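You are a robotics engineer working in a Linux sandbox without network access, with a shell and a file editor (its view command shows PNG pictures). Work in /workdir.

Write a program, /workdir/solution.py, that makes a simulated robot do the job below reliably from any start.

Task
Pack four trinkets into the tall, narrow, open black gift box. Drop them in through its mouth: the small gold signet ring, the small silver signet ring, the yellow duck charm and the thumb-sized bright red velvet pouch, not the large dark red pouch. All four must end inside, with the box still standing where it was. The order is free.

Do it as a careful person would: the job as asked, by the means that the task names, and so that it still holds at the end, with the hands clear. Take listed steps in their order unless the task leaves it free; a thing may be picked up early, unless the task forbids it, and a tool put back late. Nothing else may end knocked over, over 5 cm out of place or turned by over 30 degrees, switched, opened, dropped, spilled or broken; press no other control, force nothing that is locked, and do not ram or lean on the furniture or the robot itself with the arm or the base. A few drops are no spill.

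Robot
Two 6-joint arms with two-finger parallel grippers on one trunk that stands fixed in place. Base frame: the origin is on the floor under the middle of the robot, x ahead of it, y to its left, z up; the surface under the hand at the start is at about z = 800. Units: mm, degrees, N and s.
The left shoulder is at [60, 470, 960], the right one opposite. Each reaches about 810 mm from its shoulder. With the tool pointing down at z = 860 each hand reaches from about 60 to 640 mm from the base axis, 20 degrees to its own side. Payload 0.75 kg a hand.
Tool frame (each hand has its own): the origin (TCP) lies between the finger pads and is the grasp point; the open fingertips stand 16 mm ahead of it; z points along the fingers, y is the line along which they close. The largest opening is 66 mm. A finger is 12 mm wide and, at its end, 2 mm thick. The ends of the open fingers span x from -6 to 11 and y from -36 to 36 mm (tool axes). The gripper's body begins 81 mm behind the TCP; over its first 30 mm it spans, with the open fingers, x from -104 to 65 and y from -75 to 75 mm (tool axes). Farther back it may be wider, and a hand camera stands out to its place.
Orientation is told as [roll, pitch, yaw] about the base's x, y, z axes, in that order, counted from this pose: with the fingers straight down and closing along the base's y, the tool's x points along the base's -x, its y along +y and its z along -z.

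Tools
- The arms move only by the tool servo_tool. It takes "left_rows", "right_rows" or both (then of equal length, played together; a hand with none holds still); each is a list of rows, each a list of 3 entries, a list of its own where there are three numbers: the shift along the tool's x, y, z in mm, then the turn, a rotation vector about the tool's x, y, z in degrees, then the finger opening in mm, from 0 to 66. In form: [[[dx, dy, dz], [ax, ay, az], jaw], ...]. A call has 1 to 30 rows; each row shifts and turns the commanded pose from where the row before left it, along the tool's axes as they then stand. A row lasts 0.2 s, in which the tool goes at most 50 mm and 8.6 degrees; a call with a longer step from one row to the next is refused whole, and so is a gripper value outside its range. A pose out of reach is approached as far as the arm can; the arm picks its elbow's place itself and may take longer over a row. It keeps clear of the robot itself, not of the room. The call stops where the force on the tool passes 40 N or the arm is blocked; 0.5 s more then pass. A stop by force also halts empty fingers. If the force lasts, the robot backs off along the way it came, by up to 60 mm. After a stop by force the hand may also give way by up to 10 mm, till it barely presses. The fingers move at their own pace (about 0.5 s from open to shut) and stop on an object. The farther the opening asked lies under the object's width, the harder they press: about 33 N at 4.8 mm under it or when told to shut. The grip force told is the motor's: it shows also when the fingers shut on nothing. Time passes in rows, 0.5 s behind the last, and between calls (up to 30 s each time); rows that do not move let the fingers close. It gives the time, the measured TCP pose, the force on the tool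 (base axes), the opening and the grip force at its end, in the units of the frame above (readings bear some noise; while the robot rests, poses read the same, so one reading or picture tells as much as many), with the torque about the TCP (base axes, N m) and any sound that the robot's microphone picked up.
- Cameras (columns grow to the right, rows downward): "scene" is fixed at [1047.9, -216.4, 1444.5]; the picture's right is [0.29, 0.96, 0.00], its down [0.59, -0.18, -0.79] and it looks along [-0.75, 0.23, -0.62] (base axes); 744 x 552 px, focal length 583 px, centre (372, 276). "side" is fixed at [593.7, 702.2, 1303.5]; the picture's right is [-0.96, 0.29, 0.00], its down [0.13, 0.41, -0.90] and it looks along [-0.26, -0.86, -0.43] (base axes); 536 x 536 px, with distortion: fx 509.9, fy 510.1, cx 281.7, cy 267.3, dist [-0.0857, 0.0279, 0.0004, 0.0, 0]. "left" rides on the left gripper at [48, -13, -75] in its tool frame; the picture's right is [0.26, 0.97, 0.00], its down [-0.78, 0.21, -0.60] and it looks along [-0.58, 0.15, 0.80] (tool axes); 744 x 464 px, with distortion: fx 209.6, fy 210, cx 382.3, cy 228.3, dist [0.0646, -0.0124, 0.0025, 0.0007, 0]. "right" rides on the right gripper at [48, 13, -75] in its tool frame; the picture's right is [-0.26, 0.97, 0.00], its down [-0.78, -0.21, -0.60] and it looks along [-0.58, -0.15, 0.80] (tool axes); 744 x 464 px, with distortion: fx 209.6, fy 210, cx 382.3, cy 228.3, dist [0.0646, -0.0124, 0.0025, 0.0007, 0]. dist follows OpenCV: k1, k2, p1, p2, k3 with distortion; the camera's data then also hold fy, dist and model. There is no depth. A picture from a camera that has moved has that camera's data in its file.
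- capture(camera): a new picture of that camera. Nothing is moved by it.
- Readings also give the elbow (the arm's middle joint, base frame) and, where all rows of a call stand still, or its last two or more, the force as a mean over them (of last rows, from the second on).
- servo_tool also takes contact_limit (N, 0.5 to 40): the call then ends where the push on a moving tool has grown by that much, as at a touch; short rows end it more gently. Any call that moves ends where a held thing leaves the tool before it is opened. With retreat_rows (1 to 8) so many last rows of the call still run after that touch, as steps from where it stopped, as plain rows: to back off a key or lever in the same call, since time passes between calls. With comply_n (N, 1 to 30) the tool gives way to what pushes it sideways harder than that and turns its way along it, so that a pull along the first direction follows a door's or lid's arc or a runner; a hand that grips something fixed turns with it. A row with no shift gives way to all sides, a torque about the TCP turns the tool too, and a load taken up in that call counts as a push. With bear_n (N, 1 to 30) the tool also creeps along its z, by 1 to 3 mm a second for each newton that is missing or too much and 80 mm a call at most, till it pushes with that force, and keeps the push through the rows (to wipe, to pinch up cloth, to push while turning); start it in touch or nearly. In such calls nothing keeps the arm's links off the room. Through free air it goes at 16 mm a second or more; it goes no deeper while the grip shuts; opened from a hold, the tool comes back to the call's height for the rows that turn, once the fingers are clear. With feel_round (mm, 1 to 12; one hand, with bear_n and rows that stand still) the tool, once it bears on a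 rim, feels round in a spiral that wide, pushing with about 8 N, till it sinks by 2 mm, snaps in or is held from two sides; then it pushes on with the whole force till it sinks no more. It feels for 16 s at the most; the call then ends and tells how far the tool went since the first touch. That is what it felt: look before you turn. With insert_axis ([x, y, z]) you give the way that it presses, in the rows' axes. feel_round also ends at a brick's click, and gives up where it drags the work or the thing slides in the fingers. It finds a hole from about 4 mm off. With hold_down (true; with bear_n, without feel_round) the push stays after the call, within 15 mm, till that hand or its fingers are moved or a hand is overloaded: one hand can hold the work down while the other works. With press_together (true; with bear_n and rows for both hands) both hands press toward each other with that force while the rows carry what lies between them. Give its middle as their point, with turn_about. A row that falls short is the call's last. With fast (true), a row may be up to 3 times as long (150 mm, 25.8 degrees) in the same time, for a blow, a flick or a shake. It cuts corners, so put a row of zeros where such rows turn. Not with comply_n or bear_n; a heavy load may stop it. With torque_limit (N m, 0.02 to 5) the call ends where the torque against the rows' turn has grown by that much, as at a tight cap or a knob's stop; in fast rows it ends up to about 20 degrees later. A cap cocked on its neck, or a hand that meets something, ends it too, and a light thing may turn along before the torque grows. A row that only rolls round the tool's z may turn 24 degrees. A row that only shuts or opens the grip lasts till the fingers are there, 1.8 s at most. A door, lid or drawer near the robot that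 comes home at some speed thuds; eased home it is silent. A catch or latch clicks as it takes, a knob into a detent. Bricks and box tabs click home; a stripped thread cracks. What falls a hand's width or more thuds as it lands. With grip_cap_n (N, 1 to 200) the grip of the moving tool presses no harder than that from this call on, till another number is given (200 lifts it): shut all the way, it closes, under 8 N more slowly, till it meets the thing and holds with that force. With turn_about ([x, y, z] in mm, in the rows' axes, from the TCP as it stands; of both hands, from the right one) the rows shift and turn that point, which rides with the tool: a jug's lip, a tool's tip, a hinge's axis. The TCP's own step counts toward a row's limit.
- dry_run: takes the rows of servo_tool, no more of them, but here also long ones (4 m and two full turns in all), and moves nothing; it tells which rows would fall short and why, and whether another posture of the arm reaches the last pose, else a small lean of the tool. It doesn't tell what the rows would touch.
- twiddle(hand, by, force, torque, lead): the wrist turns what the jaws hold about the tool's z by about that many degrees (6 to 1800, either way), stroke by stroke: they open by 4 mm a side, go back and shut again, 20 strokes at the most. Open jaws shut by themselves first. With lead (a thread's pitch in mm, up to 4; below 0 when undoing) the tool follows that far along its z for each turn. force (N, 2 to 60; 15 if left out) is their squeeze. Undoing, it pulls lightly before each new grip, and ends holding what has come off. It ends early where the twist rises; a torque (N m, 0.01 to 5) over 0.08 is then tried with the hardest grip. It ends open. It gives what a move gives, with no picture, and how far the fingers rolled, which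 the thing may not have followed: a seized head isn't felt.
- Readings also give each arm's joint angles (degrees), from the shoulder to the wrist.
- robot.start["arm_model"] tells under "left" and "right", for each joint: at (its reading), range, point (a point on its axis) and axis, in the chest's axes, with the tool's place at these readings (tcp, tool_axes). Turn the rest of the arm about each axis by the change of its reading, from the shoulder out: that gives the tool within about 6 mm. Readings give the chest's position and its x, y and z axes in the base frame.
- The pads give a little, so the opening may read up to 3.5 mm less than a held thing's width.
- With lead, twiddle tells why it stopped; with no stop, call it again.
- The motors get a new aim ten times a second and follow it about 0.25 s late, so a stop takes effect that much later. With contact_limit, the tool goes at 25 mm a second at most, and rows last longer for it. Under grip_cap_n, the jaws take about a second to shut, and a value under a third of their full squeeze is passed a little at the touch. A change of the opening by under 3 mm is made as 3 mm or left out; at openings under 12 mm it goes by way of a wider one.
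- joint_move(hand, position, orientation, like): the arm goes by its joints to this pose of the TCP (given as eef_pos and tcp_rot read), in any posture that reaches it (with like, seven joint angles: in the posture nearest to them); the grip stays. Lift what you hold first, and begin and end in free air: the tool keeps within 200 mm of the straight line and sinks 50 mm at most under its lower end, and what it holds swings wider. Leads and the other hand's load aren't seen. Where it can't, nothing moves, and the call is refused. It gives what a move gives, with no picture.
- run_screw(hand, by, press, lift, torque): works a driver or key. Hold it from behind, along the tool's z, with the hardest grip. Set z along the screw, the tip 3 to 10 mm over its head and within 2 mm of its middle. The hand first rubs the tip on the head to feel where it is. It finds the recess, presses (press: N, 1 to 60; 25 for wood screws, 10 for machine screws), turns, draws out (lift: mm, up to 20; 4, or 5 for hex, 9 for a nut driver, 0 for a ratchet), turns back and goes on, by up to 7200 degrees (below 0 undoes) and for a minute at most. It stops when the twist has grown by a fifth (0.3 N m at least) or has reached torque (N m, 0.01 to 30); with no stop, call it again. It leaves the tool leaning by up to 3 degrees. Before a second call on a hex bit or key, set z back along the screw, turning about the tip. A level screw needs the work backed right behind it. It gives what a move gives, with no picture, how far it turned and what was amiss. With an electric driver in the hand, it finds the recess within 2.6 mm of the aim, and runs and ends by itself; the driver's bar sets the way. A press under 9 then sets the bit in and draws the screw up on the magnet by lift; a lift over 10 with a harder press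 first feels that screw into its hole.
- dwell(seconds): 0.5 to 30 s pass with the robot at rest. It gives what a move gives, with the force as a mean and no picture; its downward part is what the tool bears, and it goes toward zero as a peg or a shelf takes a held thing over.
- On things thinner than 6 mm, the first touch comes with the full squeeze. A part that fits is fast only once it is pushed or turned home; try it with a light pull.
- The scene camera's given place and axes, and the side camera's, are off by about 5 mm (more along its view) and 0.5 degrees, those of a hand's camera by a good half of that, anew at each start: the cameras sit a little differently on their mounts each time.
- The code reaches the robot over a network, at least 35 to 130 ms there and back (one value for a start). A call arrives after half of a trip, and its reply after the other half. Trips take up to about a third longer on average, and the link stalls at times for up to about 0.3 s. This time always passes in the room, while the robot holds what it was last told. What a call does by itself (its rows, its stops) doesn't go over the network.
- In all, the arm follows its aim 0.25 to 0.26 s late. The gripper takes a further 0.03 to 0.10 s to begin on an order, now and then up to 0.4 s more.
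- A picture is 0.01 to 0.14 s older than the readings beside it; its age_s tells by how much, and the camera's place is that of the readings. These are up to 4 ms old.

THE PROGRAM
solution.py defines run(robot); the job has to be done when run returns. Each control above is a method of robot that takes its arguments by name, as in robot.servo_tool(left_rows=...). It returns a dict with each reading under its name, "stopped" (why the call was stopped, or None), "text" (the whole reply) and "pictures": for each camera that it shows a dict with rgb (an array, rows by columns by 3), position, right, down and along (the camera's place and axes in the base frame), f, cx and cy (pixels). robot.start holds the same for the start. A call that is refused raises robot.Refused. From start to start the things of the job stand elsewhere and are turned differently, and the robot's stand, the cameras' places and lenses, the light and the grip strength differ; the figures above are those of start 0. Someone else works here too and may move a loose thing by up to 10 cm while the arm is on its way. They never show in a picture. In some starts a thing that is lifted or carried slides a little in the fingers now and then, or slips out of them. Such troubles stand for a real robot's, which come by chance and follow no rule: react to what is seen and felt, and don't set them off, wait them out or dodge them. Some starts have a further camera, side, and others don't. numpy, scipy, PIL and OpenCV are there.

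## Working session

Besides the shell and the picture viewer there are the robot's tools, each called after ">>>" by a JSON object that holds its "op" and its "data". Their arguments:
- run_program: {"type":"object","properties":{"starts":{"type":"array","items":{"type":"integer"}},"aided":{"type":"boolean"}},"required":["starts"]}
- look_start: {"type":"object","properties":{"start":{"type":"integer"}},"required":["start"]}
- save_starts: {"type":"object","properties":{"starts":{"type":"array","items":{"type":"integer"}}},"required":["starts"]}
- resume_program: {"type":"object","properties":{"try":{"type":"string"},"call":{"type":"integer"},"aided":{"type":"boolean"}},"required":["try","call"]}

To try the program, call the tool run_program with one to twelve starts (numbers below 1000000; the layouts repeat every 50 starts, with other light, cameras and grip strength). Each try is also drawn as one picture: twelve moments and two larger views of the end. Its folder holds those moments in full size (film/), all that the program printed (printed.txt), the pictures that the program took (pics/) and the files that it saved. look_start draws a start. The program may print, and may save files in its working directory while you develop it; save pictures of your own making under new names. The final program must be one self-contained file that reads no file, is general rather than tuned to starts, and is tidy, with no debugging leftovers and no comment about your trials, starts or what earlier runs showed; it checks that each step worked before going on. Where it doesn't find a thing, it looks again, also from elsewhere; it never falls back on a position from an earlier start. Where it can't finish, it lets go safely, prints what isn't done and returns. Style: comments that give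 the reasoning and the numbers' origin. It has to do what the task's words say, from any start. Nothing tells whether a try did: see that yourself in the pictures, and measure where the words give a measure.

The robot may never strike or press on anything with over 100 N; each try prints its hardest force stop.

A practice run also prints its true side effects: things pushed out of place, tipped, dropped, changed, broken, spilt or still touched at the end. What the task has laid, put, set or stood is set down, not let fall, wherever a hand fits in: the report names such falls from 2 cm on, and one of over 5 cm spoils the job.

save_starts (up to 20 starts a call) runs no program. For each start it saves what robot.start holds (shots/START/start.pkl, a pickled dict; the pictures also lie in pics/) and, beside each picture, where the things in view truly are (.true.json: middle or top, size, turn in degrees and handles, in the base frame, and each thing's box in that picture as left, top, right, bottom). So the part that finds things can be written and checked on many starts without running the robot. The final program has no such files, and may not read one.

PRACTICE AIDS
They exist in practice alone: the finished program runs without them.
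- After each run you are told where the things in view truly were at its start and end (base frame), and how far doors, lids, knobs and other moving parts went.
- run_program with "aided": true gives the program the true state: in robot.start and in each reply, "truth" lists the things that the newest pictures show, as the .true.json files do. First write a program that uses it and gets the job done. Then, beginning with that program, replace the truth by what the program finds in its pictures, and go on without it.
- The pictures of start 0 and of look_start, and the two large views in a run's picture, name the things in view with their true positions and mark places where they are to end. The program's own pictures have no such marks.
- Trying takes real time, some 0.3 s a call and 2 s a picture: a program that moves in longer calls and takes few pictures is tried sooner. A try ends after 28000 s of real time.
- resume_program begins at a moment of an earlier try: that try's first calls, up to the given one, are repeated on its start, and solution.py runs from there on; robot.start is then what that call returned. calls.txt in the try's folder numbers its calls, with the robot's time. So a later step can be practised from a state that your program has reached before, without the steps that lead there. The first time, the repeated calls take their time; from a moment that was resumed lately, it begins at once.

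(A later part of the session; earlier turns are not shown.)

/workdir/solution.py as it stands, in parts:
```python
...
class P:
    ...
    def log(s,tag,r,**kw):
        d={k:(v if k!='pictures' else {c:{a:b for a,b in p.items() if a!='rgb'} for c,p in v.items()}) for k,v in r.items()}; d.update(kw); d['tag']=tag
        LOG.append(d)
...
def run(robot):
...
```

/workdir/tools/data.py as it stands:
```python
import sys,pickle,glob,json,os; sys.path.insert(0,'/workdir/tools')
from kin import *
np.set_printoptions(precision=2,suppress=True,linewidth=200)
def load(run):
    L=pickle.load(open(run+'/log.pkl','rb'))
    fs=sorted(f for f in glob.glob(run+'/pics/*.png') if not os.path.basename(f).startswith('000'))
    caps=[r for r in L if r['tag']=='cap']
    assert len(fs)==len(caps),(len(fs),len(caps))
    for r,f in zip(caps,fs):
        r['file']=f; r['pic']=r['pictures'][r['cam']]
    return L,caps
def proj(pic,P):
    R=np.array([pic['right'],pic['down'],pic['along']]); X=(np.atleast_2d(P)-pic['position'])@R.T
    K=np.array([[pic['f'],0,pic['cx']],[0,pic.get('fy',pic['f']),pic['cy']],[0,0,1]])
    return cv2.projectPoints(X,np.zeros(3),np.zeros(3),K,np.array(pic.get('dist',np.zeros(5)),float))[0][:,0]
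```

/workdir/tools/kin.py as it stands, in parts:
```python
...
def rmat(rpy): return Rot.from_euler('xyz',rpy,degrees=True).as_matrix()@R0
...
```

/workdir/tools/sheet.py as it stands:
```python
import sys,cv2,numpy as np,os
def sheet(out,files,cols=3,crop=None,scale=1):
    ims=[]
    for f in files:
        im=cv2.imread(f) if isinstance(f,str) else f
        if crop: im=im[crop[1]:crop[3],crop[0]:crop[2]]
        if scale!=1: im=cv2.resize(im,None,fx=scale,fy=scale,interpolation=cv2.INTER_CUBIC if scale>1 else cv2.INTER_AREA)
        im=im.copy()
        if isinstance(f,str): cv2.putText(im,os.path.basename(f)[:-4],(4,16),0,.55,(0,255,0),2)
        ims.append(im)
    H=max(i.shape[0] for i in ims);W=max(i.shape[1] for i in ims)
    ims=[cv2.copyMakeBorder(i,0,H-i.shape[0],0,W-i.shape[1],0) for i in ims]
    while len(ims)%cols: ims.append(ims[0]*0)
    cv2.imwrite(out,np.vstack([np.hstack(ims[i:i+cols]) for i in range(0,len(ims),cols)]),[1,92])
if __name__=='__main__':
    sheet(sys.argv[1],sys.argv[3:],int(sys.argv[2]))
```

```bash
cd /workdir; python3 - <<'E'
import sys; sys.path.insert(0,'/workdir/tools')
from data import *
from sheet import sheet
L,caps=load('runs/005_start9')
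ims=[]
for i in (3,43):
    c=caps[i]; h=c['cam']; im=cv2.imread(c['file']); im=(255*(im/255.)**.6).astype(np.uint8)
    p=np.array(c['last'][h+'_eef_pos']);R=rmat(c['last'][h+'_tcp_rot']); o=c['last'][h+'_opening']
    print(h,R.T@(c['pic']['position']-p),R.T@c['pic']['right'],R.T@c['pic']['down'],R.T@c['pic']['along'],o)
    x0,y0,k=300,140,5
    im=cv2.resize(im[y0:y0+130,x0:x0+170],None,fx=k,fy=k,interpolation=cv2.INTER_CUBIC)
    for sg in(-1,1):
        for x in(-5,0,5,10):
            u=proj(c['pic'],p+R@[x,sg*o/2,16])[0]
            cv2.circle(im,tuple(int(v) for v in (u-[x0,y0]+.5)*k),3,(0,255,0) if x==0 else (0,0,255),-1)
    ims.append(im)
sheet('view/a.jpg',ims,2)
for s in (0,1,2,3):
    st=pickle.load(open(f'shots/{s}/start.pkl','rb')); h='left'; pic=st['pictures'][h]
    p=np.array(st[h+'_eef_pos']);R=rmat(st[h+'_tcp_rot'])
    print(R.T@(pic['position']-p),(R.T@pic['along']*100))
E
```

```text
left [ 47.04 -12.42 -74.5 ] [0.25 0.97 0.  ] [-0.78  0.2  -0.6 ] [-0.58  0.15  0.8 ] 44.9
right [ 47.49  13.01 -75.16] [-0.26  0.97 -0.  ] [-0.77 -0.21 -0.6 ] [-0.58 -0.15  0.8 ] 44.9
[ 48.07 -12.5  -74.78] [-57.77  15.33  80.17]
[ 48.02 -12.62 -75.  ] [-57.83  15.3   80.13]
[ 48.08 -12.34 -74.85] [-57.85  15.3   80.13]
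[ 48.5  -12.76 -74.95] [-57.64  15.2   80.28]
```

View /workdir/view/a.jpg

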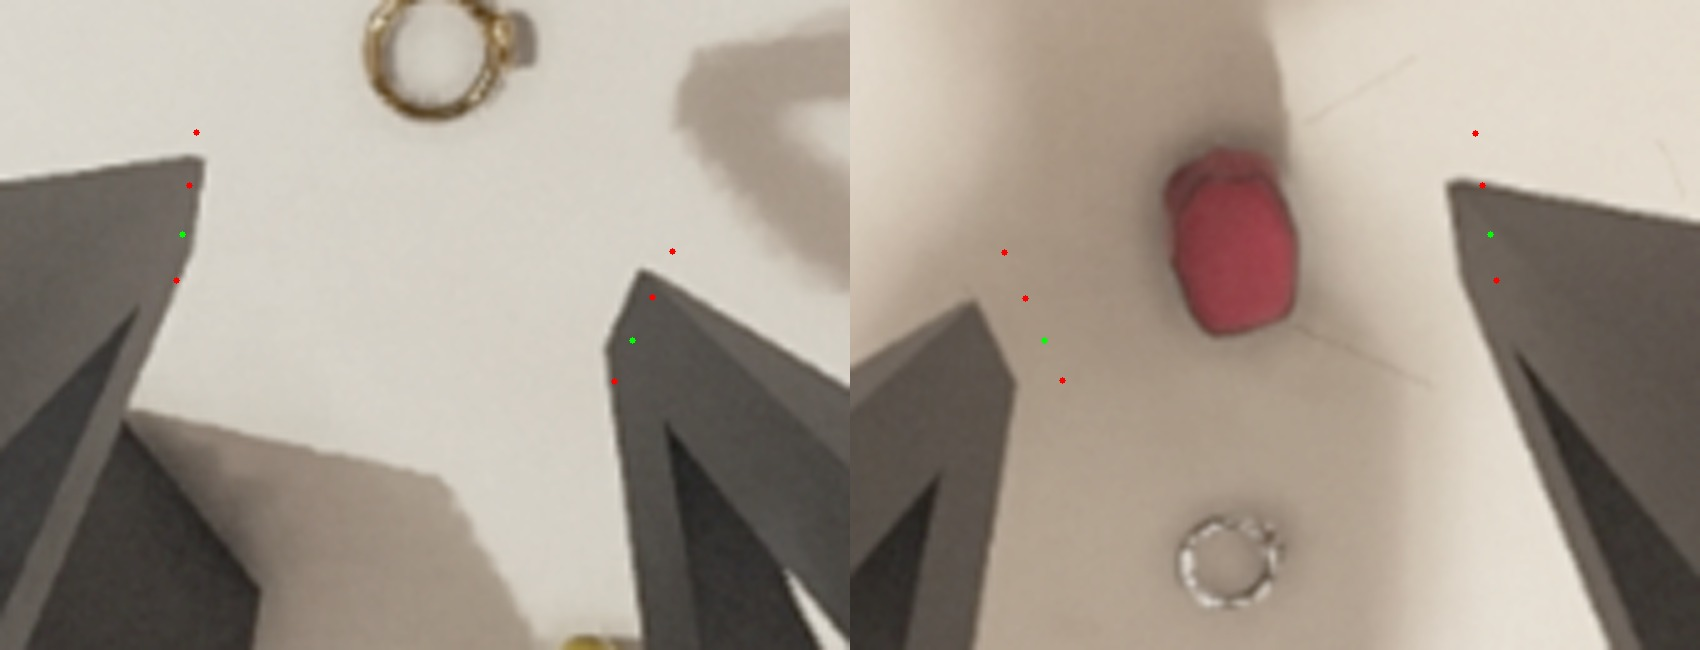

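```bash
cd /workdir; mkdir -p parts; cat > parts/p1_geo.py <<'E'
import itertools

import cv2
import numpy as np
from scipy import ndimage
from scipy.spatial.transform import Rotation

HANDS = ("left", "right")
UP = np.array([0.0, 0.0, 1.0])
TABLE = 800.0
ZONE = ((150.0, 790.0), (-410.0, 410.0))
BOX_HALF, BOX_HEIGHT = 30.0, 75.0
RING_RADIUS = 9.6
MIDDLE = {"ring": 3.0, "duck": 8.0, "pouch": 18.0, "box": 0.0}


def turn(vector):
    """Rotation matrix of a rotation vector in degrees."""
    return cv2.Rodrigues(np.radians(np.asarray(vector, float)))[0]


def turn_between(first, second):
    """Rotation vector in degrees, in the axes of first, that leads to second."""
    return Rotation.from_matrix(first.T @ second).as_rotvec(degrees=True)


def unit(vectors):
    return vectors / np.linalg.norm(vectors, axis=-1, keepdims=True)


def apart(a, b):
    """Distance in the plane of the table."""
    return float(np.hypot(a[0] - b[0], a[1] - b[1]))


def in_zone(p):
    return ((p[..., 0] > ZONE[0][0]) & (p[..., 0] < ZONE[0][1])
            & (p[..., 1] > ZONE[1][0]) & (p[..., 1] < ZONE[1][1]))


def disc(radius):
    size = 2 * max(1, int(round(radius))) + 1
    return cv2.getStructuringElement(cv2.MORPH_ELLIPSE, (size, size))


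class Lens:
    """A camera's inner geometry, with the ray and the solid angle of each pixel."""

    def __init__(self, picture):
        self.height, self.width = picture["rgb"].shape[:2]
        self.focal = np.array([picture["f"], picture.get("fy", picture["f"])], float)
        self.centre = np.array([picture["cx"], picture["cy"]], float)
        self.dist = np.zeros(5)
        told = np.ravel(picture.get("dist", []))[:5]
        self.dist[:len(told)] = told
        pixels = np.dstack(np.meshgrid(np.arange(self.width), np.arange(self.height)))
        flat = (pixels - self.centre) / self.focal
        ideal = flat.copy()
        for _ in range(12):
            ideal += flat - self.distort(ideal)
        self.rays = unit(np.dstack([ideal, np.ones(ideal.shape[:2])]))
        self.solid = np.linalg.norm(np.cross(np.gradient(self.rays, axis=0),
                                             np.gradient(self.rays, axis=1)), axis=2)
        self.widest = 1.1 * np.linalg.norm(ideal, axis=2).max()

    def distort(self, ideal):
        k1, k2, p1, p2, k3 = self.dist
        x, y = ideal[..., 0], ideal[..., 1]
        rr = x * x + y * y
        gain = 1 + rr * (k1 + rr * (k2 + rr * k3))
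        return np.stack([x * gain + 2 * p1 * x * y + p2 * (rr + 2 * x * x),
                         y * gain + 2 * p2 * x * y + p1 * (rr + 2 * y * y)], -1)

    def pixel(self, points):
        """Pixels of points in the camera's axes; what lies out of view stays out of it."""
        ideal = points[..., :2] / np.maximum(points[..., 2:], 1e-3)
        spread = np.linalg.norm(ideal, axis=-1, keepdims=True)
        ideal = ideal * np.minimum(1.0, self.widest / np.maximum(spread, 1e-9))
        return self.distort(ideal) * self.focal + self.centre


def sample(image, pixels, outside=0.0):
    """Bilinear look-up of a one-channel picture at any array of pixels."""
    return ndimage.map_coordinates(image, [pixels[..., 1], pixels[..., 0]], np.float32,
                                   order=1, cval=outside)


def camera_pose(picture):
    axes = np.array([picture["right"], picture["down"], picture["along"]], float).T
    return np.array(picture["position"], float), Rotation.from_matrix(axes).as_matrix()


def tool_pose(reading, hand):
    turned = Rotation.from_euler("xyz", reading[hand + "_tcp_rot"], degrees=True).as_matrix()
    return np.array(reading[hand + "_eef_pos"], float), turned @ np.diag([-1.0, 1.0, -1.0])
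E
cat > tools/fit_fingers.py <<'E'
import sys; sys.path[:0]=['/workdir/tools','/workdir/parts']
from data import *
from p1_geo import *
from scipy.optimize import least_squares
D=[] # (group, gray, mount, opening)
lens=None
MR={}
for s in range(40):
    st=pickle.load(open(f'shots/{s}/start.pkl','rb'))
    for h in HANDS:
        pic=st['pictures'][h]; lens=lens or Lens(pic)
        p,R=tool_pose(st,h); c,C=camera_pose(pic); m=(R.T@(c-p),R.T@C); MR.setdefault(h,[]).append(m)
        D.append([(s,h),pic['rgb'].mean(2).astype(np.float32),st[h+'_opening']])
M={h:(np.mean([m[0] for m in MR[h]],0),Rotation.from_matrix([m[1] for m in MR[h]]).mean().as_matrix()) for h in HANDS}
print({h:(M[h][0],np.std([m[0] for m in MR[h]],0)) for h in M})
for run,s in(('005_start0',0),('005_start9',9),('005_start26',26),('003_start0',0),('004_start35',35)):
    if run[:3]=='003':
        for n,h,o in(('031','left',24.9),): D.append([(s,h),cv2.imread(f'runs/{run}/pics/{n}_{h}.png').mean(2).astype(np.float32),o])
        continue
    L,caps=load('runs/'+run)
    for c in caps[::3 if run[:3]=='005' else 1]:
        if c['cam'] in HANDS and c['last'][c['cam']+'_opening']>10: D.append([(s,c['cam']),cv2.imread(c['file']).mean(2).astype(np.float32),c['last'][c['cam']+'_opening']])
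G=sorted(set(d[0] for d in D)); gi={g:i for i,g in enumerate(G)}
def model(th,o):
    xa,xb,t,kxa,kxb,kyi,kyo,y0=th
    P=[];Tn=[];In=[]
    for sg in(-1,1):
        for a,b in(([xa,0,16],[xb,0,16]),([xb,0,16],[xb-kxb*22,kyi*22,-6]),([xa,t,16],[xa+kxa*22,t+kyo*22,-6])):
            a=np.array(a,float);b=np.array(b,float)
            for v in(a,b): v[1]=sg*(v[1]+o/2+y0)
            for f in np.linspace(.2,.8,4) if b[2]==16 else np.linspace(.15,1,5):
                P.append(a+f*(b-a));Tn.append(unit(b-a));In.append([2.5,sg*(o/2+4),6])
    return np.array(P),np.array(Tn),np.array(In,float)
def pj(P,h,e):
    c,C=M[h]; return lens.pixel((P-c-e[:3])@(turn(e[3:])@C))
th=np.array([7,-2,1.5,.34,.34,.08,.44,0]);E=np.zeros((len(G),6))
for it,rg in enumerate((12,6,3)):
    O=[]
    for g,im,o in D:
        P,Tn,In=model(th,o); e=E[gi[g]]; u=pj(P,g[1],e); t=unit(pj(P+.1*Tn,g[1],e)-u); n=np.c_[t[:,1],-t[:,0]]
        n*=np.sign(((u-pj(In,g[1],e))*n).sum(1))[:,None]
        ss=np.arange(-rg-3,rg+3.01,.25); pr=sample(cv2.GaussianBlur(im,(0,0),.7),u[:,None]+n[:,None]*ss[:,None])
        gr=pr[:,8:]-pr[:,:-8]; gr[:,:8]=0;gr[:,-8:]=0; k=gr.argmax(1); r=np.arange(len(k))
        lo=pr[r,np.maximum(k-8,0)];hi=pr[r,np.minimum(k+16,len(ss)-1)]
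        ok=(hi>70)&(lo<.55*hi)&(k>8)&(k<gr.shape[1]-9)
        O.append((g,o,ok,n,u+n*ss[k+4][:,None]))
    def res1(th,g,e):
        return np.concatenate([((pj(model(th,o)[0],g[1],e)-m)*n).sum(1)[ok] for gg,o,ok,n,m in O if gg==g]+[e/np.array([3,3,3,.3,.3,.3])*.4])
    from scipy.sparse import lil_matrix
    def res(x): return np.concatenate([res1(x[:8],g,x[8+6*i:14+6*i]) for i,g in enumerate(G)]+[(x[:8]-[7,-2,1.5,.34,.34,.08,.44,0])/np.array([5,5,2,.1,.1,.1,.1,2])*.4])
    ns=[len(res1(th,g,E[i])) for i,g in enumerate(G)]; Sp=lil_matrix((sum(ns)+8,8+6*len(G))); Sp[:,:8]=1; a=0
    for i,nn in enumerate(ns): Sp[a:a+nn,8+6*i:14+6*i]=1; a+=nn
    r=least_squares(res,np.r_[th,E.ravel()],loss='cauchy',f_scale=1 if it==0 else .5,jac_sparsity=Sp,max_nfev=25,x_scale='jac')
    th=r.x[:8];E=r.x[8:].reshape(-1,6); print(th.round(3).tolist(),np.percentile(np.abs(r.fun),[50,90,98]),np.mean([o[2].mean() for o in O]))
for h in HANDS:
    e=E[[i for i,g in enumerate(G) if g[1]==h]]; print(h,e.mean(0),e.std(0),np.abs(e).max(0))
E
time python3 tools/fit_fingers.py
```

```text
{'left': (array([ 48.2 , -12.74, -74.89]), array([0.38, 0.33, 0.22])), 'right': (array([ 48.18,  12.71, -74.87]), array([0.48, 0.46, 0.15]))}
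[7.148, -1.943, 2.595, 0.289, 0.336, 0.084, 0.139, 0.006] [0.37 3.33 8.98] 0.8594285714285714
[7.176, -2.034, 3.387, 0.286, 0.334, 0.085, 0.173, 0.005] [0.2  0.94 4.46] 0.8494285714285714
[7.176, -2.034, 3.387, 0.286, 0.334, 0.085, 0.173, 0.005] [0.25 0.75 1.96] 0.8017142857142856
left [-0.46  0.39 -0.22 -0.01 -0.23 -0.15] [1.67 1.17 2.4  0.32 0.41 0.32] [5.87 4.31 7.79 1.46 1.2  0.94]
right [-0.17  0.42 -0.09 -0.09 -0.13  0.11] [2.4  1.59 2.03 0.29 0.49 0.34] [8.78 4.96 4.55 1.1  1.96 0.91]
real	0m26.293s
user	0m26.026s
sys	0m0.335s
```

```bash
cd /workdir; cat > parts/p2_view.py <<'E'


# ---------------------------------------------------------------- pictures

class Sighting:
    """Points of a thing (own axes), and the pixels that they were seen at along some normals."""

    def __init__(self, spot, merit, points, normals, pixels, noise):
        self.spot, self.merit = spot, merit
        self.points, self.normals, self.pixels, self.noise = points, normals, pixels, noise


def box_points(spot, points):
    """Points given in the axes of a box at spot (x, y, z, yaw), in the base frame."""
    return points @ turn([0, 0, spot[3]]).T + spot[:3]


def finger_outline(opening, side):
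    """Corners of one finger in tool axes: a 9 mm tip that widens to 57 x 26 mm, 68 mm back."""
    sections = [(16, -2, 7, 0, 2), (-24, -16, 20, 3, 20), (-40, -21, 25, 4, 26),
                (-52, -25, 33, 5, 27), (-70, -18, 26, 5, 27)]
    return np.array([[[x, side * (opening / 2 + y), z] for x in (x0, x1) for y in (y0, y1)]
                     for z, x0, x1, y0, y1 in sections], float)


class View:
    """One picture, sorted into colour classes, with the camera's best known pose."""

    def __init__(self, lens, rgb):
        self.lens = lens
        self.rgb = cv2.GaussianBlur(rgb.astype(np.float32), (0, 0), 0.7) + 1
        # Blue weighs most: gold stands out least in red.
        self.grey = self.rgb @ np.float32([0.2, 0.3, 0.5])
        self.hidden = np.zeros(self.grey.shape, bool)
        self.place = self.axes = None

    def pixel(self, points):
        return self.lens.pixel((points - self.place) @ self.axes)

    def on_level(self, rays, height):
        """Where rays in the camera's axes meet a level; rays that rise end far away."""
        rays = rays @ self.axes.T
        return self.place + rays * (height - self.place[2]) / np.minimum(rays[..., 2:], -1e-3)

    def scale(self, point):
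        """Pixels per mm at a point."""
        return self.lens.focal[0] / max(20.0, (point - self.place) @ self.axes[:, 2])

    def hide(self, pixels, margin):
        patch = np.zeros(self.grey.shape, np.uint8)
        cv2.fillConvexPoly(patch, cv2.convexHull(np.int32(pixels.reshape(-1, 2))), 1)
        self.hidden |= cv2.dilate(patch, disc(margin)) > 0

    def sort_colours(self):
        """Colours count against the bench top, which takes out exposure and colour cast."""
        bench = in_zone(self.on_level(self.lens.rays, TABLE)) & ~self.hidden
        if bench.sum() < 2000:
            bench = np.ones_like(bench)
        lit = np.percentile(self.grey[bench], 85)
        toned = np.log(self.rgb / np.median(self.rgb[bench & (self.grey > 0.6 * lit)], axis=0))
        red, yellow = toned[..., 0] - toned[..., 1], toned[..., 1] - toned[..., 2]
        self.grey = self.grey / lit
        # In these log ratios a shadow on the bench reaches 0.25, the duck and the pouch
        # about 1.1. The box has at most 0.27 of the bench's brightness, a shadow over 0.35.
        self.bench = (self.grey > 0.3) & (abs(red - 0.08) < 0.24) & (abs(yellow - 0.08) < 0.24)
        self.black = (self.grey < 0.3) & (red < 0.5) & (yellow < 0.5)
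        self.tinted = {"duck": (yellow > 0.6) & (abs(red - 0.2) < 0.3) & (self.grey > 0.1),
                       "pouch": (red > 0.6) & (yellow < 0.15) & (self.rgb[..., 0] > 0.12 * lit)}

    def share(self, mask, pixels, outside=0.0):
        return sample(mask.view(np.uint8), pixels, outside)

    def open_to_view(self, points):
        return self.share(self.hidden, self.pixel(points), 1.0) < 0.5

    def dark_edges(self, pixels, along, inside, reach):
        """Steps from dark to bright, sought across model edges: (found, normals, pixels)."""
        normals = unit(along - pixels)[:, ::-1] * [1, -1]
        normals *= np.sign(((pixels - inside) * normals).sum(1, keepdims=True))
        steps = np.arange(-reach - 3, reach + 3.01, 0.25)
        levels = sample(self.grey, pixels[:, None] + normals[:, None] * steps[:, None], np.nan)
        dark, bright = levels[:, :-24], levels[:, 24:]
        rise = np.nan_to_num(levels[:, 16:-8] - levels[:, 8:-16]) * (dark < 0.55 * bright)
        best, rows = rise.argmax(1), np.arange(len(pixels))
        found = (rise[rows, best] > 0.08) & (best > 0) & (best < rise.shape[1] - 1)
        return found, normals, pixels + normals * steps[best + 12, None]

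    # -- rings

    def rings(self, centre, span, sizes):
        """Thin circles of a ring's size on the bench, at most span from centre."""
        xs, ys = (np.arange(c - s, c + s + 1.0) for c, s in zip(centre, span))
        grid = np.stack(np.meshgrid(xs, ys, TABLE + MIDDLE["ring"], indexing="ij"), -1)[:, :, 0]
        pixels = self.pixel(grid)
        grey = sample(self.grey, pixels)
        # A median over 13 mm wipes out the band and keeps the edges of shadows.
        ground = cv2.medianBlur(np.uint8(np.clip(grey * 180, 0, 255)), 13) / np.float32(180)
        marks = np.minimum(abs(grey - ground) / np.maximum(ground, 0.25), 0.25)
        marks *= 1 - self.share(self.hidden, pixels, 1.0)
        radius = np.hypot(*np.mgrid[-20:21, -20:21])
        scores = []
        for size in sizes:
            off = abs(radius - size * RING_RADIUS)
            band, beside = off < 1.5, (off > 4) & (off < 7)
            scores.append(cv2.filter2D(marks, -1, band / band.sum() - beside / beside.sum()))
        top = np.max(scores, axis=0)
        peaks = np.argwhere((top == cv2.dilate(top, disc(10))) & (top > 0.03))
        peaks = sorted(map(tuple, peaks), key=lambda at: -top[at])[:25]
        found = (self.ring_at(grid[at], RING_RADIUS * sizes[np.argmax([s[at] for s in scores])])
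                 for at in peaks)
        return [ring for ring in found if ring]

    def ring_at(self, centre, radius):
        """Fits a circle to the band's middle line, and tests that it lies on bare bench."""
        angles = np.radians(np.arange(0, 360, 15))
        spokes = np.c_[np.cos(angles), np.sin(angles), 0 * angles]
        steps = np.linspace(0.4, 1.7, 40)
        for _ in range(3):
            pixels = self.pixel(centre + spokes[:, None] * (radius * steps)[:, None])
            levels = sample(self.grey, pixels)
            inner, outer = levels[:, :3].mean(1), levels[:, -3:].mean(1)
            ground = inner[:, None] + np.outer(outer - inner, np.linspace(0, 1, len(steps)))
            marks = (abs(levels - ground) / np.maximum(ground, 0.2))[:, 6:-10]
            bare = (self.share(self.bench & ~self.hidden, pixels[:, [0, -1]]).min(1) > 0.5)
            contrast = marks.max(1)
            good = bare & (contrast > np.maximum(0.06, 0.7 * abs(outer - inner) / (outer + 0.01)))
            if good.sum() < 15:
                return None
            weights = np.maximum(marks - 0.4 * contrast[:, None], 1e-6)
            radii = radius * (weights @ steps[6:-10]) / weights.sum(1)
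            terms, trust = np.c_[spokes[:, :2], np.ones(len(spokes))], good * 1.0
            for _ in range(4):
                fit = np.linalg.lstsq(terms * trust[:, None], radii * trust, rcond=None)[0]
                misfit = abs(terms @ fit - radii)
                trust = good / np.sqrt(1 + (misfit / 0.4) ** 2)
            centre, radius = centre + [fit[0], fit[1], 0], fit[2]
            if not 0.7 < radius / RING_RADIUS < 1.35:
                return None
        round_share = np.mean(good & (misfit < 0.13 * radius))
        if round_share < 0.55:
            return None
        pixels = self.pixel(centre + radius * spokes[::3])
        ring = Sighting(centre, round_share * min(np.median(contrast[good]), 0.25) * 4,
                        RING_RADIUS * spokes[::3], unit(pixels - self.pixel(centre)), pixels,
                        0.4 + 0.2 * self.scale(centre))
        ring.size = radius / RING_RADIUS
        return ring

    # -- duck and pouch

    def blobs(self, kind):
        """Patches of the duck's yellow or the pouch's red that have its size and lie alone."""
        mask = cv2.morphologyEx(np.uint8(self.tinted[kind] & ~self.hidden), cv2.MORPH_CLOSE, disc(1))
        count, labels, stats, _ = cv2.connectedComponentsWithStats(mask)
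        found = []
        for label in range(1, count):
            left, top, width, height, area = stats[label]
            if area < 20 or not (0 < left < self.lens.width - width and 0 < top < self.lens.height - height):
                continue
            crop = np.s_[max(top - 12, 0):top + height + 12, max(left - 12, 0):left + width + 12]
            blob = self.blob_at(kind, crop, ndimage.binary_fill_holes(labels[crop] == label))
            if blob:
                found.append(blob)
        return found

    def blob_at(self, kind, crop, patch):
        rays, solid = self.lens.rays[crop], self.lens.solid[crop]
        # The duck's body is a ball under a thin star and a bead: its thickest part is its middle.
        depth = cv2.distanceTransform(np.uint8(patch), cv2.DIST_L2, 5)
        core = patch if kind == "pouch" else depth > 0.6 * depth.max()
        ray = unit(solid[core] @ rays[core])
        spot = self.on_level(ray, TABLE + MIDDLE[kind])
        if not in_zone(spot):
            return None
        distance = np.linalg.norm(spot - self.place)
        area = solid[patch].sum() * distance ** 2
        spread, _ = np.linalg.eigh(np.cov(rays[patch].T * distance, aweights=solid[patch]))
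        breadth, length = 4 * np.sqrt(np.maximum(spread[1:], 1e-6))
        fringe = (cv2.dilate(np.uint8(patch), disc(6)) > cv2.dilate(np.uint8(patch), disc(3)))
        alone = np.mean(self.bench[crop][fringe & ~self.hidden[crop]]) if (fringe & ~self.hidden[crop]).any() else 0
        least, most, longest = {"duck": (90, 480, 48), "pouch": (330, 1500, 58)}[kind]
        fullness = area / (np.pi / 4 * breadth * length)
        if not (least < area < most and length < min(longest, 3 * breadth) and alone > 0.4 and fullness > 0.65):
            return None
        pixel = self.lens.pixel(ray)
        cut = (fringe & self.hidden[crop]).sum() / fringe.sum()
        blob = Sighting(spot, alone * min(fullness, 1.0), np.zeros((2, 3)), np.eye(2), np.array([pixel, pixel]),
                        0.5 + (1.2 + 15 * cut) * self.scale(spot))
        blob.area, blob.breadth, blob.length, blob.cut = area, breadth, length, cut
        return blob

    # -- box

    def box(self, centre, span):
        """The 60 x 60 x 75 mm block whose inside is black and whose outline borders the bench."""
        frame = np.array([p for p in itertools.product((-1, 0, 1), repeat=3) if np.abs(p).sum() > 1])
        half = np.array([BOX_HALF, BOX_HALF, BOX_HEIGHT / 2])
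        xs, ys = (np.arange(c - s, c + s + 1.0, 4.0) for c, s in zip(centre, span))
        middles = np.stack(np.meshgrid(xs, ys, TABLE + half[2]), -1).reshape(-1, 3)
        black, bench = self.black & ~self.hidden, self.bench & ~self.hidden
        near = cv2.dilate(np.uint8(black), disc(25 * self.scale(np.r_[centre[:2], TABLE + BOX_HEIGHT]))) > 0
        middles = middles[self.share(near, self.pixel(middles)) > 0.5]
        if not len(middles):
            return None
        merit, spot = 0.0, None
        for yaw in range(0, 90, 9):
            inner, outer = (self.pixel(middles[:, None] + (frame * (half + grow)) @ turn([0, 0, yaw]).T)
                            for grow in (-6, 6))
            seen = 1 - self.share(self.hidden, inner, 1.0)
            filled = (self.share(black, inner).sum(1) + 1) / (seen.sum(1) + 2)
            # Of the 20 points of the larger frame about 11 lie outside the outline.
            merits = filled ** 3 * np.minimum(self.share(bench, outer).sum(1) / 11, 1.2) * (seen.sum(1) > 7)
            if merits.max() > merit:
                merit, spot = merits.max(), np.r_[middles[merits.argmax(), :2], TABLE, yaw]
        return self.box_at(spot, merit) if merit > 0.3 else None

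    def box_at(self, spot, merit):
        """The outline's edges: those between a face that looks at the camera and one that doesn't."""
        half = np.array([BOX_HALF, BOX_HALF, BOX_HEIGHT / 2])
        eye = (self.place - spot[:3]) @ turn([0, 0, spot[3]]) - half * UP
        points, along = [], []
        for edge in itertools.product((-1, 0, 1), repeat=3):
            edge = np.array(edge)
            if np.abs(edge).sum() == 2 and (edge * eye > half).sum() == 1:
                for part in np.linspace(-0.75, 0.75, 6):
                    points.append((edge + part * (edge == 0) + UP) * half)
                    along.append(points[-1] + 0.1 * (edge == 0))
        points, middle = np.array(points), spot[:3] + half * UP
        found, normals, pixels = self.dark_edges(
            self.pixel(box_points(spot, points)), self.pixel(box_points(spot, np.array(along))),
            self.pixel(middle), 2 + 7 * self.scale(middle))
        found &= self.share(self.hidden, pixels, 1.0) < 0.5
        if found.sum() < 10:
            return None
        return Sighting(spot, merit, points[found], normals[found], pixels[found], 1.0)
E
cat > tools/asm.py <<'E'
import glob,types,sys
def source(): return ''.join(open(f).read() for f in sorted(glob.glob('/workdir/parts/p*.py')))
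def module():
    open('/tmp/sol_asm.py','w').write(source())
    m=types.ModuleType('sol'); m.__file__='/tmp/sol_asm.py'; exec(compile(source(),'/tmp/sol_asm.py','exec'),m.__dict__); return m
if __name__=='__main__': open('/workdir/solution.py','w').write(source())
E
cat > tools/t_fixed.py <<'E'
import sys,time; sys.path[:0]=['/workdir/tools']
from data import *
import asm; S=asm.module()
KIND={'signet ring':'ring','duck charm':'duck','velvet bead pouch':'pouch','tall gift box':'box'}
def truth(s):
    th={}
    for f in glob.glob(f'/workdir/shots/{s}/pics/*.true.json'):
        for t in json.load(open(f))['things']:
            if t['name'] in KIND: th[tuple(t['centre'])]=t
    return list(th.values())
if __name__=='__main__':
  M={};t0=time.time()
  for s in range(40):
    st=pickle.load(open(f'shots/{s}/start.pkl','rb')); T=truth(s)
    for cam in('scene','side'):
        pic=st['pictures'][cam]; v=S.View(S.Lens(pic),pic['rgb']); v.place,v.axes=S.camera_pose(pic); v.sort_colours()
        c=np.mean(S.ZONE,1); sp=np.diff(S.ZONE)[:,0]/2
        F={'ring':v.rings(c,sp,[1.0]),'duck':v.blobs('duck'),'pouch':v.blobs('pouch'),'box':[b for b in [v.box(c,sp)] if b]}
        msg=''
        for k,l in F.items():
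            tt=[t for t in T if KIND[t['name']]==k]; used=set()
            for t in tt:
                m=[f for f in l if S.apart(f.spot,t['centre'])<(30 if cam=='scene' else 40)]
                if not m: msg+=f' MISS {k} {t["centre"][:2]}'; continue
                f=max(m,key=lambda f:f.merit); used.add(id(f))
                M.setdefault((cam,k),[]).append([S.apart(f.spot,t['centre']),f.merit]+[getattr(f,a) for a in('size','area','breadth','length') if hasattr(f,a)])
            for f in l:
                if id(f) not in used: msg+=f' FALSE {k} {f.spot.round()[:2]} m{f.merit:.2f} '+' '.join(f'{getattr(f,a):.2f}' for a in('size','area','breadth','length') if hasattr(f,a))
        if msg: print(s,cam,msg)
  for k,v in M.items(): print(k,len(v),np.percentile(v,[0,5,50,95,100],axis=0).T.round(2).tolist())
  print(time.time()-t0)
E
python3 tools/t_fixed.py
```

```text
1 scene  FALSE ring [ 735. -239.] m0.71 0.91
2 side  MISS ring [355.0, -166.0]
3 scene  FALSE ring [617. 346.] m0.58 1.02 FALSE ring [627. 356.] m0.62 1.02
3 side  MISS ring [386.0, 48.0] MISS duck [610.0, 142.0]
4 scene  FALSE ring [685. 250.] m0.58 0.83 FALSE ring [584. 395.] m0.58 1.09 FALSE ring [577. 410.] m0.62 0.88
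5 scene  FALSE ring [676. 282.] m0.58 1.00
6 scene  FALSE ring [687. 358.] m0.58 1.07 FALSE ring [673. 401.] m0.67 0.91 FALSE ring [680. 398.] m0.62 0.97
7 side  FALSE ring [513. 378.] m0.23 0.86
10 scene  FALSE ring [ 670. -298.] m0.58 0.86
12 side  FALSE ring [ 678. -220.] m0.67 0.99
13 scene  FALSE ring [681. 409.] m0.62 0.90
13 side  MISS ring [500.0, 267.0] FALSE duck [ 597. -378.] m0.88 337.26 18.21 26.84
14 side  MISS ring [425.0, -36.0]
16 scene  FALSE ring [660. 350.] m0.58 0.84 FALSE ring [ 699. -261.] m0.62 1.11
18 scene  FALSE ring [ 680. -190.] m0.75 0.89
18 side  MISS ring [397.0, -104.0]
22 side  MISS ring [400.0, 13.0]
23 scene  MISS ring [369.0, -58.0]
24 side  MISS ring [482.0, -245.0]
25 side  MISS ring [342.0, -106.0]
27 side  MISS ring [253.0, -115.0]
28 scene  FALSE ring [667. 291.] m0.58 0.94 FALSE ring [683. 293.] m0.58 0.88
28 side  MISS duck [601.0, 217.0]
33 scene  FALSE ring [ 731. -239.] m0.67 0.86
35 scene  FALSE ring [641. 346.] m0.58 0.92
('scene', 'ring') 79 [[1.2, 2.25, 7.1, 14.77, 21.05], [0.58, 0.78, 0.96, 1.0, 1.0], [0.91, 0.94, 0.98, 1.0, 1.01]]
('scene', 'duck') 40 [[1.1, 1.63, 6.22, 13.39, 17.91], [0.6, 0.77, 0.87, 0.94, 0.96], [102.13, 139.16, 213.27, 298.27, 328.09], [10.08, 10.88, 14.83, 18.21, 18.9], [14.28, 15.36, 20.72, 29.66, 30.15]]
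('scene', 'pouch') 40 [[0.96, 2.31, 6.23, 15.77, 18.2], [0.84, 0.87, 0.99, 0.99, 1.0], [535.02, 563.93, 690.98, 801.99, 844.92], [21.31, 21.74, 25.45, 28.14, 28.41], [28.55, 29.74, 34.93, 40.14, 41.81]]
('scene', 'box') 40 [[1.0, 2.99, 9.46, 22.58, 26.48], [0.87, 0.95, 1.04, 1.04, 1.04]]
('side', 'ring') 71 [[0.24, 0.98, 7.01, 19.49, 23.46], [0.67, 0.75, 0.92, 1.0, 1.0], [0.92, 0.94, 0.97, 1.0, 1.02]]
('side', 'duck') 38 [[1.39, 1.92, 7.48, 20.93, 29.06], [0.63, 0.8, 0.92, 0.96, 0.97], [182.8, 187.59, 222.08, 287.05, 319.78], [11.87, 12.49, 13.99, 16.14, 17.29], [17.85, 18.69, 21.67, 25.96, 34.43]]
('side', 'pouch') 40 [[0.47, 0.89, 4.54, 16.47, 30.31], [0.67, 0.81, 0.98, 0.99, 0.99], [549.8, 599.48, 730.56, 860.67, 982.94], [20.19, 20.93, 25.48, 28.44, 28.84], [32.83, 33.61, 37.73, 42.58, 45.13]]
('side', 'box') 40 [[0.0, 1.39, 8.06, 19.45, 26.48], [0.87, 0.98, 1.04, 1.04, 1.04]]
65.67744779586792
```

```bash
cd /workdir; cat > parts/p3_kin.py <<'E'


# ---------------------------------------------------------------- kinematics

class Linkage:
    """One arm as waist, shoulder, elbow, forearm roll, wrist and tool roll, in degrees.

    All six at zero stand the arm straight up; shoulder, elbow and wrist bend it outward.
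    """

    def __init__(self, start, hand):
        model = start["arm_model"][hand]
        points = np.array(model["point"], float)
        self.shoulder = start["chest position"] + points[1] @ np.array(start["chest axes"])
        self.upper = np.linalg.norm(points[3] - points[1])
        self.fore = np.linalg.norm(points[5] - points[3])
        self.hand = np.linalg.norm(model["tcp"] - points[5])

    def pose(self, joints):
        waist, shoulder, elbow, roll, wrist, spin = joints
        upper = turn([0, 0, waist]) @ turn([0, shoulder, 0])
        fore = upper @ turn([0, elbow, 0])
        axes = fore @ turn([0, 0, roll]) @ turn([0, wrist, 0]) @ turn([0, 0, spin])
        return self.shoulder + self.upper * upper[:, 2] + self.fore * fore[:, 2] + self.hand * axes[:, 2], axes

    def reach(self, place, axes):
        """Distance of the wrist from the shoulder."""
        return np.linalg.norm(place - self.hand * axes[:, 2] - self.shoulder)

    def joints(self, place, axes):
        """The elbow-up posture for a pose; beyond reach, the stretched one."""
        to_wrist = place - self.hand * axes[:, 2] - self.shoulder
        level = np.hypot(to_wrist[0], to_wrist[1])
        bend = (to_wrist @ to_wrist - self.upper ** 2 - self.fore ** 2) / (2 * self.upper * self.fore)
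        elbow = np.arccos(np.clip(bend, -1, 1))
        shoulder = np.arctan2(level, to_wrist[2]) - np.arctan2(
            self.fore * np.sin(elbow), self.upper + self.fore * np.cos(elbow))
        waist, shoulder, elbow = np.degrees([np.arctan2(to_wrist[1], to_wrist[0]), shoulder, elbow])
        rest = (turn([0, 0, waist]) @ turn([0, shoulder + elbow, 0])).T @ axes
        roll, wrist, spin = np.degrees([np.arctan2(rest[1, 2], rest[0, 2]), np.arccos(np.clip(rest[2, 2], -1, 1)),
                                        np.arctan2(rest[2, 1], -rest[2, 0])])
        return np.array([waist, shoulder, elbow, roll, wrist, spin])
E
cat > tools/calib_obs.py <<'E'
import sys,time; sys.path[:0]=['/workdir/tools']
from t_fixed import *
def finger_edges(o):
    P=[];Tn=[];In=[]
    for sg in(-1,1):
        for a,b,fr in(([7.2,0,16],[-2,0,16],np.linspace(.2,.8,4)),([-2,0,16],[-9.4,1.9,-6],np.linspace(.15,1,5)),([7.2,3.4,16],[13.5,7.2,-6],np.linspace(.15,1,5))):
            a=np.array(a,float);b=np.array(b,float)
            for v in(a,b): v[1]=sg*(v[1]+o/2)
            for f in fr: P.append(a+f*(b-a));Tn.append(S.unit(b-a));In.append([2.5,sg*(o/2+4),6])
    return np.array(P),np.array(Tn),np.array(In,float)
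def extract(run):
    L,caps=load(run); st=L[0]; s=int(run.split('start')[1]); T=truth(s%50); out=[]; lens=None
    mount={}
    for h in S.HANDS:
        p,R=S.tool_pose(st,h); c,C=S.camera_pose(st['pictures'][h]); mount[h]=(R.T@(c-p),R.T@C)
    K={h:S.Linkage(st,h) for h in S.HANDS}
    prevq={h:None for h in S.HANDS}; dirs={h:np.zeros(6) for h in S.HANDS}
    for c in L:
        if c['tag']=='go':
            h=c['hand']; q=K[h].joints(*S.tool_pose(c,h))
            if prevq[h] is not None:
                d=q-prevq[h]; dirs[h]=np.where(abs(d)>.3,np.sign(d),dirs[h])
            prevq[h]=q
        if c['tag']!='cap' or c['cam'] not in S.HANDS: continue
        h=c['cam']; pic=dict(c['pic']); pic['rgb']=cv2.imread(c['file'])[...,::-1]
        lens=lens or S.Lens(pic); v=S.View(lens,pic['rgb']); v.place,v.axes=S.camera_pose(pic)
        R=v.axes@mount[h][1].T; p=v.place-R@mount[h][0]; o=c['last'][h+'_opening']
        for sg in(-1,1):
            F=S.finger_outline(o,sg)
            for a,b in zip(F,F[1:]):
                pts=np.linspace(a,b,6).reshape(-1,3); v.hide(v.pixel(p+pts@R.T),10)
        v.sort_colours()
        P,Tn,In=finger_edges(o)
        ok,n,px=v.dark_edges(v.pixel(p+P@R.T),v.pixel(p+(P+.1*Tn)@R.T),v.pixel(p+In@R.T),12)
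        obs=[('finger',None,P[ok],n[ok],px[ok],.7)]
        B={k:v.blobs(k) for k in('duck','pouch')}
        for t in T:
            k=KIND[t['name']]; ce=np.array(t['centre']); ce[2]=800+S.MIDDLE[k]
            if not v.open_to_view(ce[None])[0] and k!='box': continue
            if k=='ring': l=v.rings(ce,[45,45],[.85,1,1.15])
            elif k=='box': l=[b for b in[v.box(ce,[36,36])] if b]
            else: l=B[k]
            l=[f for f in l if S.apart(f.spot,ce)<45]
            if not l: obs.append(('miss',k,np.linalg.norm(ce-v.place),v.pixel(ce))); continue
            f=max(l,key=lambda f:f.merit)
            yaw=0
            if k=='box': yaw=t['yaw']+90*np.round((f.spot[3]-t['yaw'])/90)
            obs.append((k,tuple(np.r_[ce,yaw]),f.points,f.normals,f.pixels,f.noise))
        out.append(dict(h=h,q=K[h].joints(p,R),dirs=dirs[h].copy(),obs=obs,file=c['file'],F=np.r_[c['last'][h+'_wrist_force'],c['last'][h+'_ft_torque']]))
    return dict(K=K,mount=mount,lens=lens,pics=out)
if __name__=='__main__':
    for run in sys.argv[1:]:
        d=extract(run); d['K']={h:k.__dict__ for h,k in d['K'].items()}; d['lens']=d['lens'].__dict__
        pickle.dump(d,open(run+'/obs.pkl','wb'))
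        for p in d['pics']:
            m=[(o[1],int(o[2]),o[3].round().tolist()) for o in p['obs'] if o[0]=='miss' and o[2]<300]
            if m: print(p['file'][-25:],m)
        print(len(d['pics']),{k:sum(o[0]==k for p in d['pics'] for o in p['obs']) for k in('ring','duck','pouch','box','miss')})
E
time python3 tools/calib_obs.py runs/005_start0 runs/005_start9 runs/005_start26
```

```text
_start0/pics/011_left.png [('box', 274, [244.0, 184.0])]
_start0/pics/013_left.png [('box', 241, [216.0, 205.0])]
_start0/pics/017_left.png [('box', 248, [221.0, 213.0])]
start0/pics/071_right.png [('box', 299, [708.0, 166.0]), ('pouch', 287, [369.0, 318.0])]
start0/pics/075_right.png [('pouch', 294, [372.0, 323.0])]
start0/pics/083_right.png [('box', 297, [761.0, -54.0]), ('duck', 256, [727.0, 49.0])]
start0/pics/088_right.png [('box', 298, [760.0, -55.0]), ('duck', 260, [715.0, 65.0])]
start0/pics/111_right.png [('box', 283, [-36.0, 15.0])]
start0/pics/115_right.png [('box', 288, [-30.0, 3.0])]
start0/pics/119_right.png [('ring', 291, [346.0, 330.0])]
start0/pics/121_right.png [('ring', 267, [335.0, 389.0])]
start0/pics/136_right.png [('ring', 252, [277.0, 12.0])]
40 {'ring': 19, 'duck': 11, 'pouch': 14, 'box': 20, 'miss': 35}
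_start9/pics/017_left.png [('box', 246, [307.0, 251.0])]
_start9/pics/053_left.png [('box', 195, [590.0, -8.0])]
_start9/pics/058_left.png [('box', 202, [599.0, -24.0])]
_start9/pics/061_left.png [('box', 296, [434.0, 219.0]), ('duck', 253, [365.0, 160.0])]
_start9/pics/064_left.png [('box', 269, [440.0, 235.0]), ('duck', 220, [363.0, 172.0])]
_start9/pics/066_left.png [('box', 245, [447.0, 256.0]), ('duck', 190, [360.0, 189.0])]
_start9/pics/070_left.png [('box', 256, [442.0, 248.0]), ('duck', 203, [360.0, 184.0])]
_start9/pics/078_left.png [('pouch', 271, [522.0, 21.0])]
start9/pics/096_right.png [('box', 276, [622.0, 203.0])]
start9/pics/100_right.png [('box', 284, [618.0, 205.0])]
start9/pics/104_right.png [('ring', 228, [350.0, 8.0])]
start9/pics/109_right.png [('box', 263, [642.0, 59.0])]
start9/pics/113_right.png [('box', 274, [622.0, 61.0])]
start9/pics/117_right.png [('pouch', 262, [58.0, 26.0])]
start9/pics/119_right.png [('pouch', 251, [4.0, 8.0])]
start9/pics/134_right.png [('box', 284, [84.0, -28.0])]
start9/pics/136_right.png [('box', 251, [1.0, -41.0]), ('pouch', 144, [379.0, 13.0])]
start9/pics/141_right.png [('box', 259, [17.0, -49.0]), ('pouch', 156, [379.0, 7.0])]
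48 {'ring': 44, 'duck': 24, 'pouch': 20, 'box': 32, 'miss': 32}
start26/pics/051_left.png [('box', 269, [646.0, -76.0])]
start26/pics/053_left.png [('box', 234, [722.0, -99.0])]
start26/pics/057_left.png [('box', 239, [720.0, -101.0])]
start26/pics/061_left.png [('duck', 255, [366.0, 155.0])]
start26/pics/063_left.png [('box', 283, [446.0, 231.0]), ('duck', 228, [364.0, 166.0])]
start26/pics/065_left.png [('box', 255, [456.0, 250.0]), ('duck', 193, [363.0, 179.0])]
start26/pics/069_left.png [('box', 266, [452.0, 242.0]), ('duck', 206, [363.0, 174.0])]
tart26/pics/123_right.png [('box', 293, [-16.0, -20.0])]
tart26/pics/128_right.png [('box', 296, [-11.0, -28.0])]
tart26/pics/132_right.png [('duck', 285, [405.0, 16.0])]
tart26/pics/134_right.png [('duck', 259, [408.0, 9.0])]
tart26/pics/136_right.png [('duck', 233, [412.0, 1.0]), ('pouch', 291, [658.0, 98.0])]
tart26/pics/140_right.png [('duck', 245, [410.0, 6.0])]
40 {'ring': 37, 'duck': 20, 'pouch': 0, 'box': 22, 'miss': 39}
real	0m21.800s
user	0m20.900s
sys	0m0.678s
```

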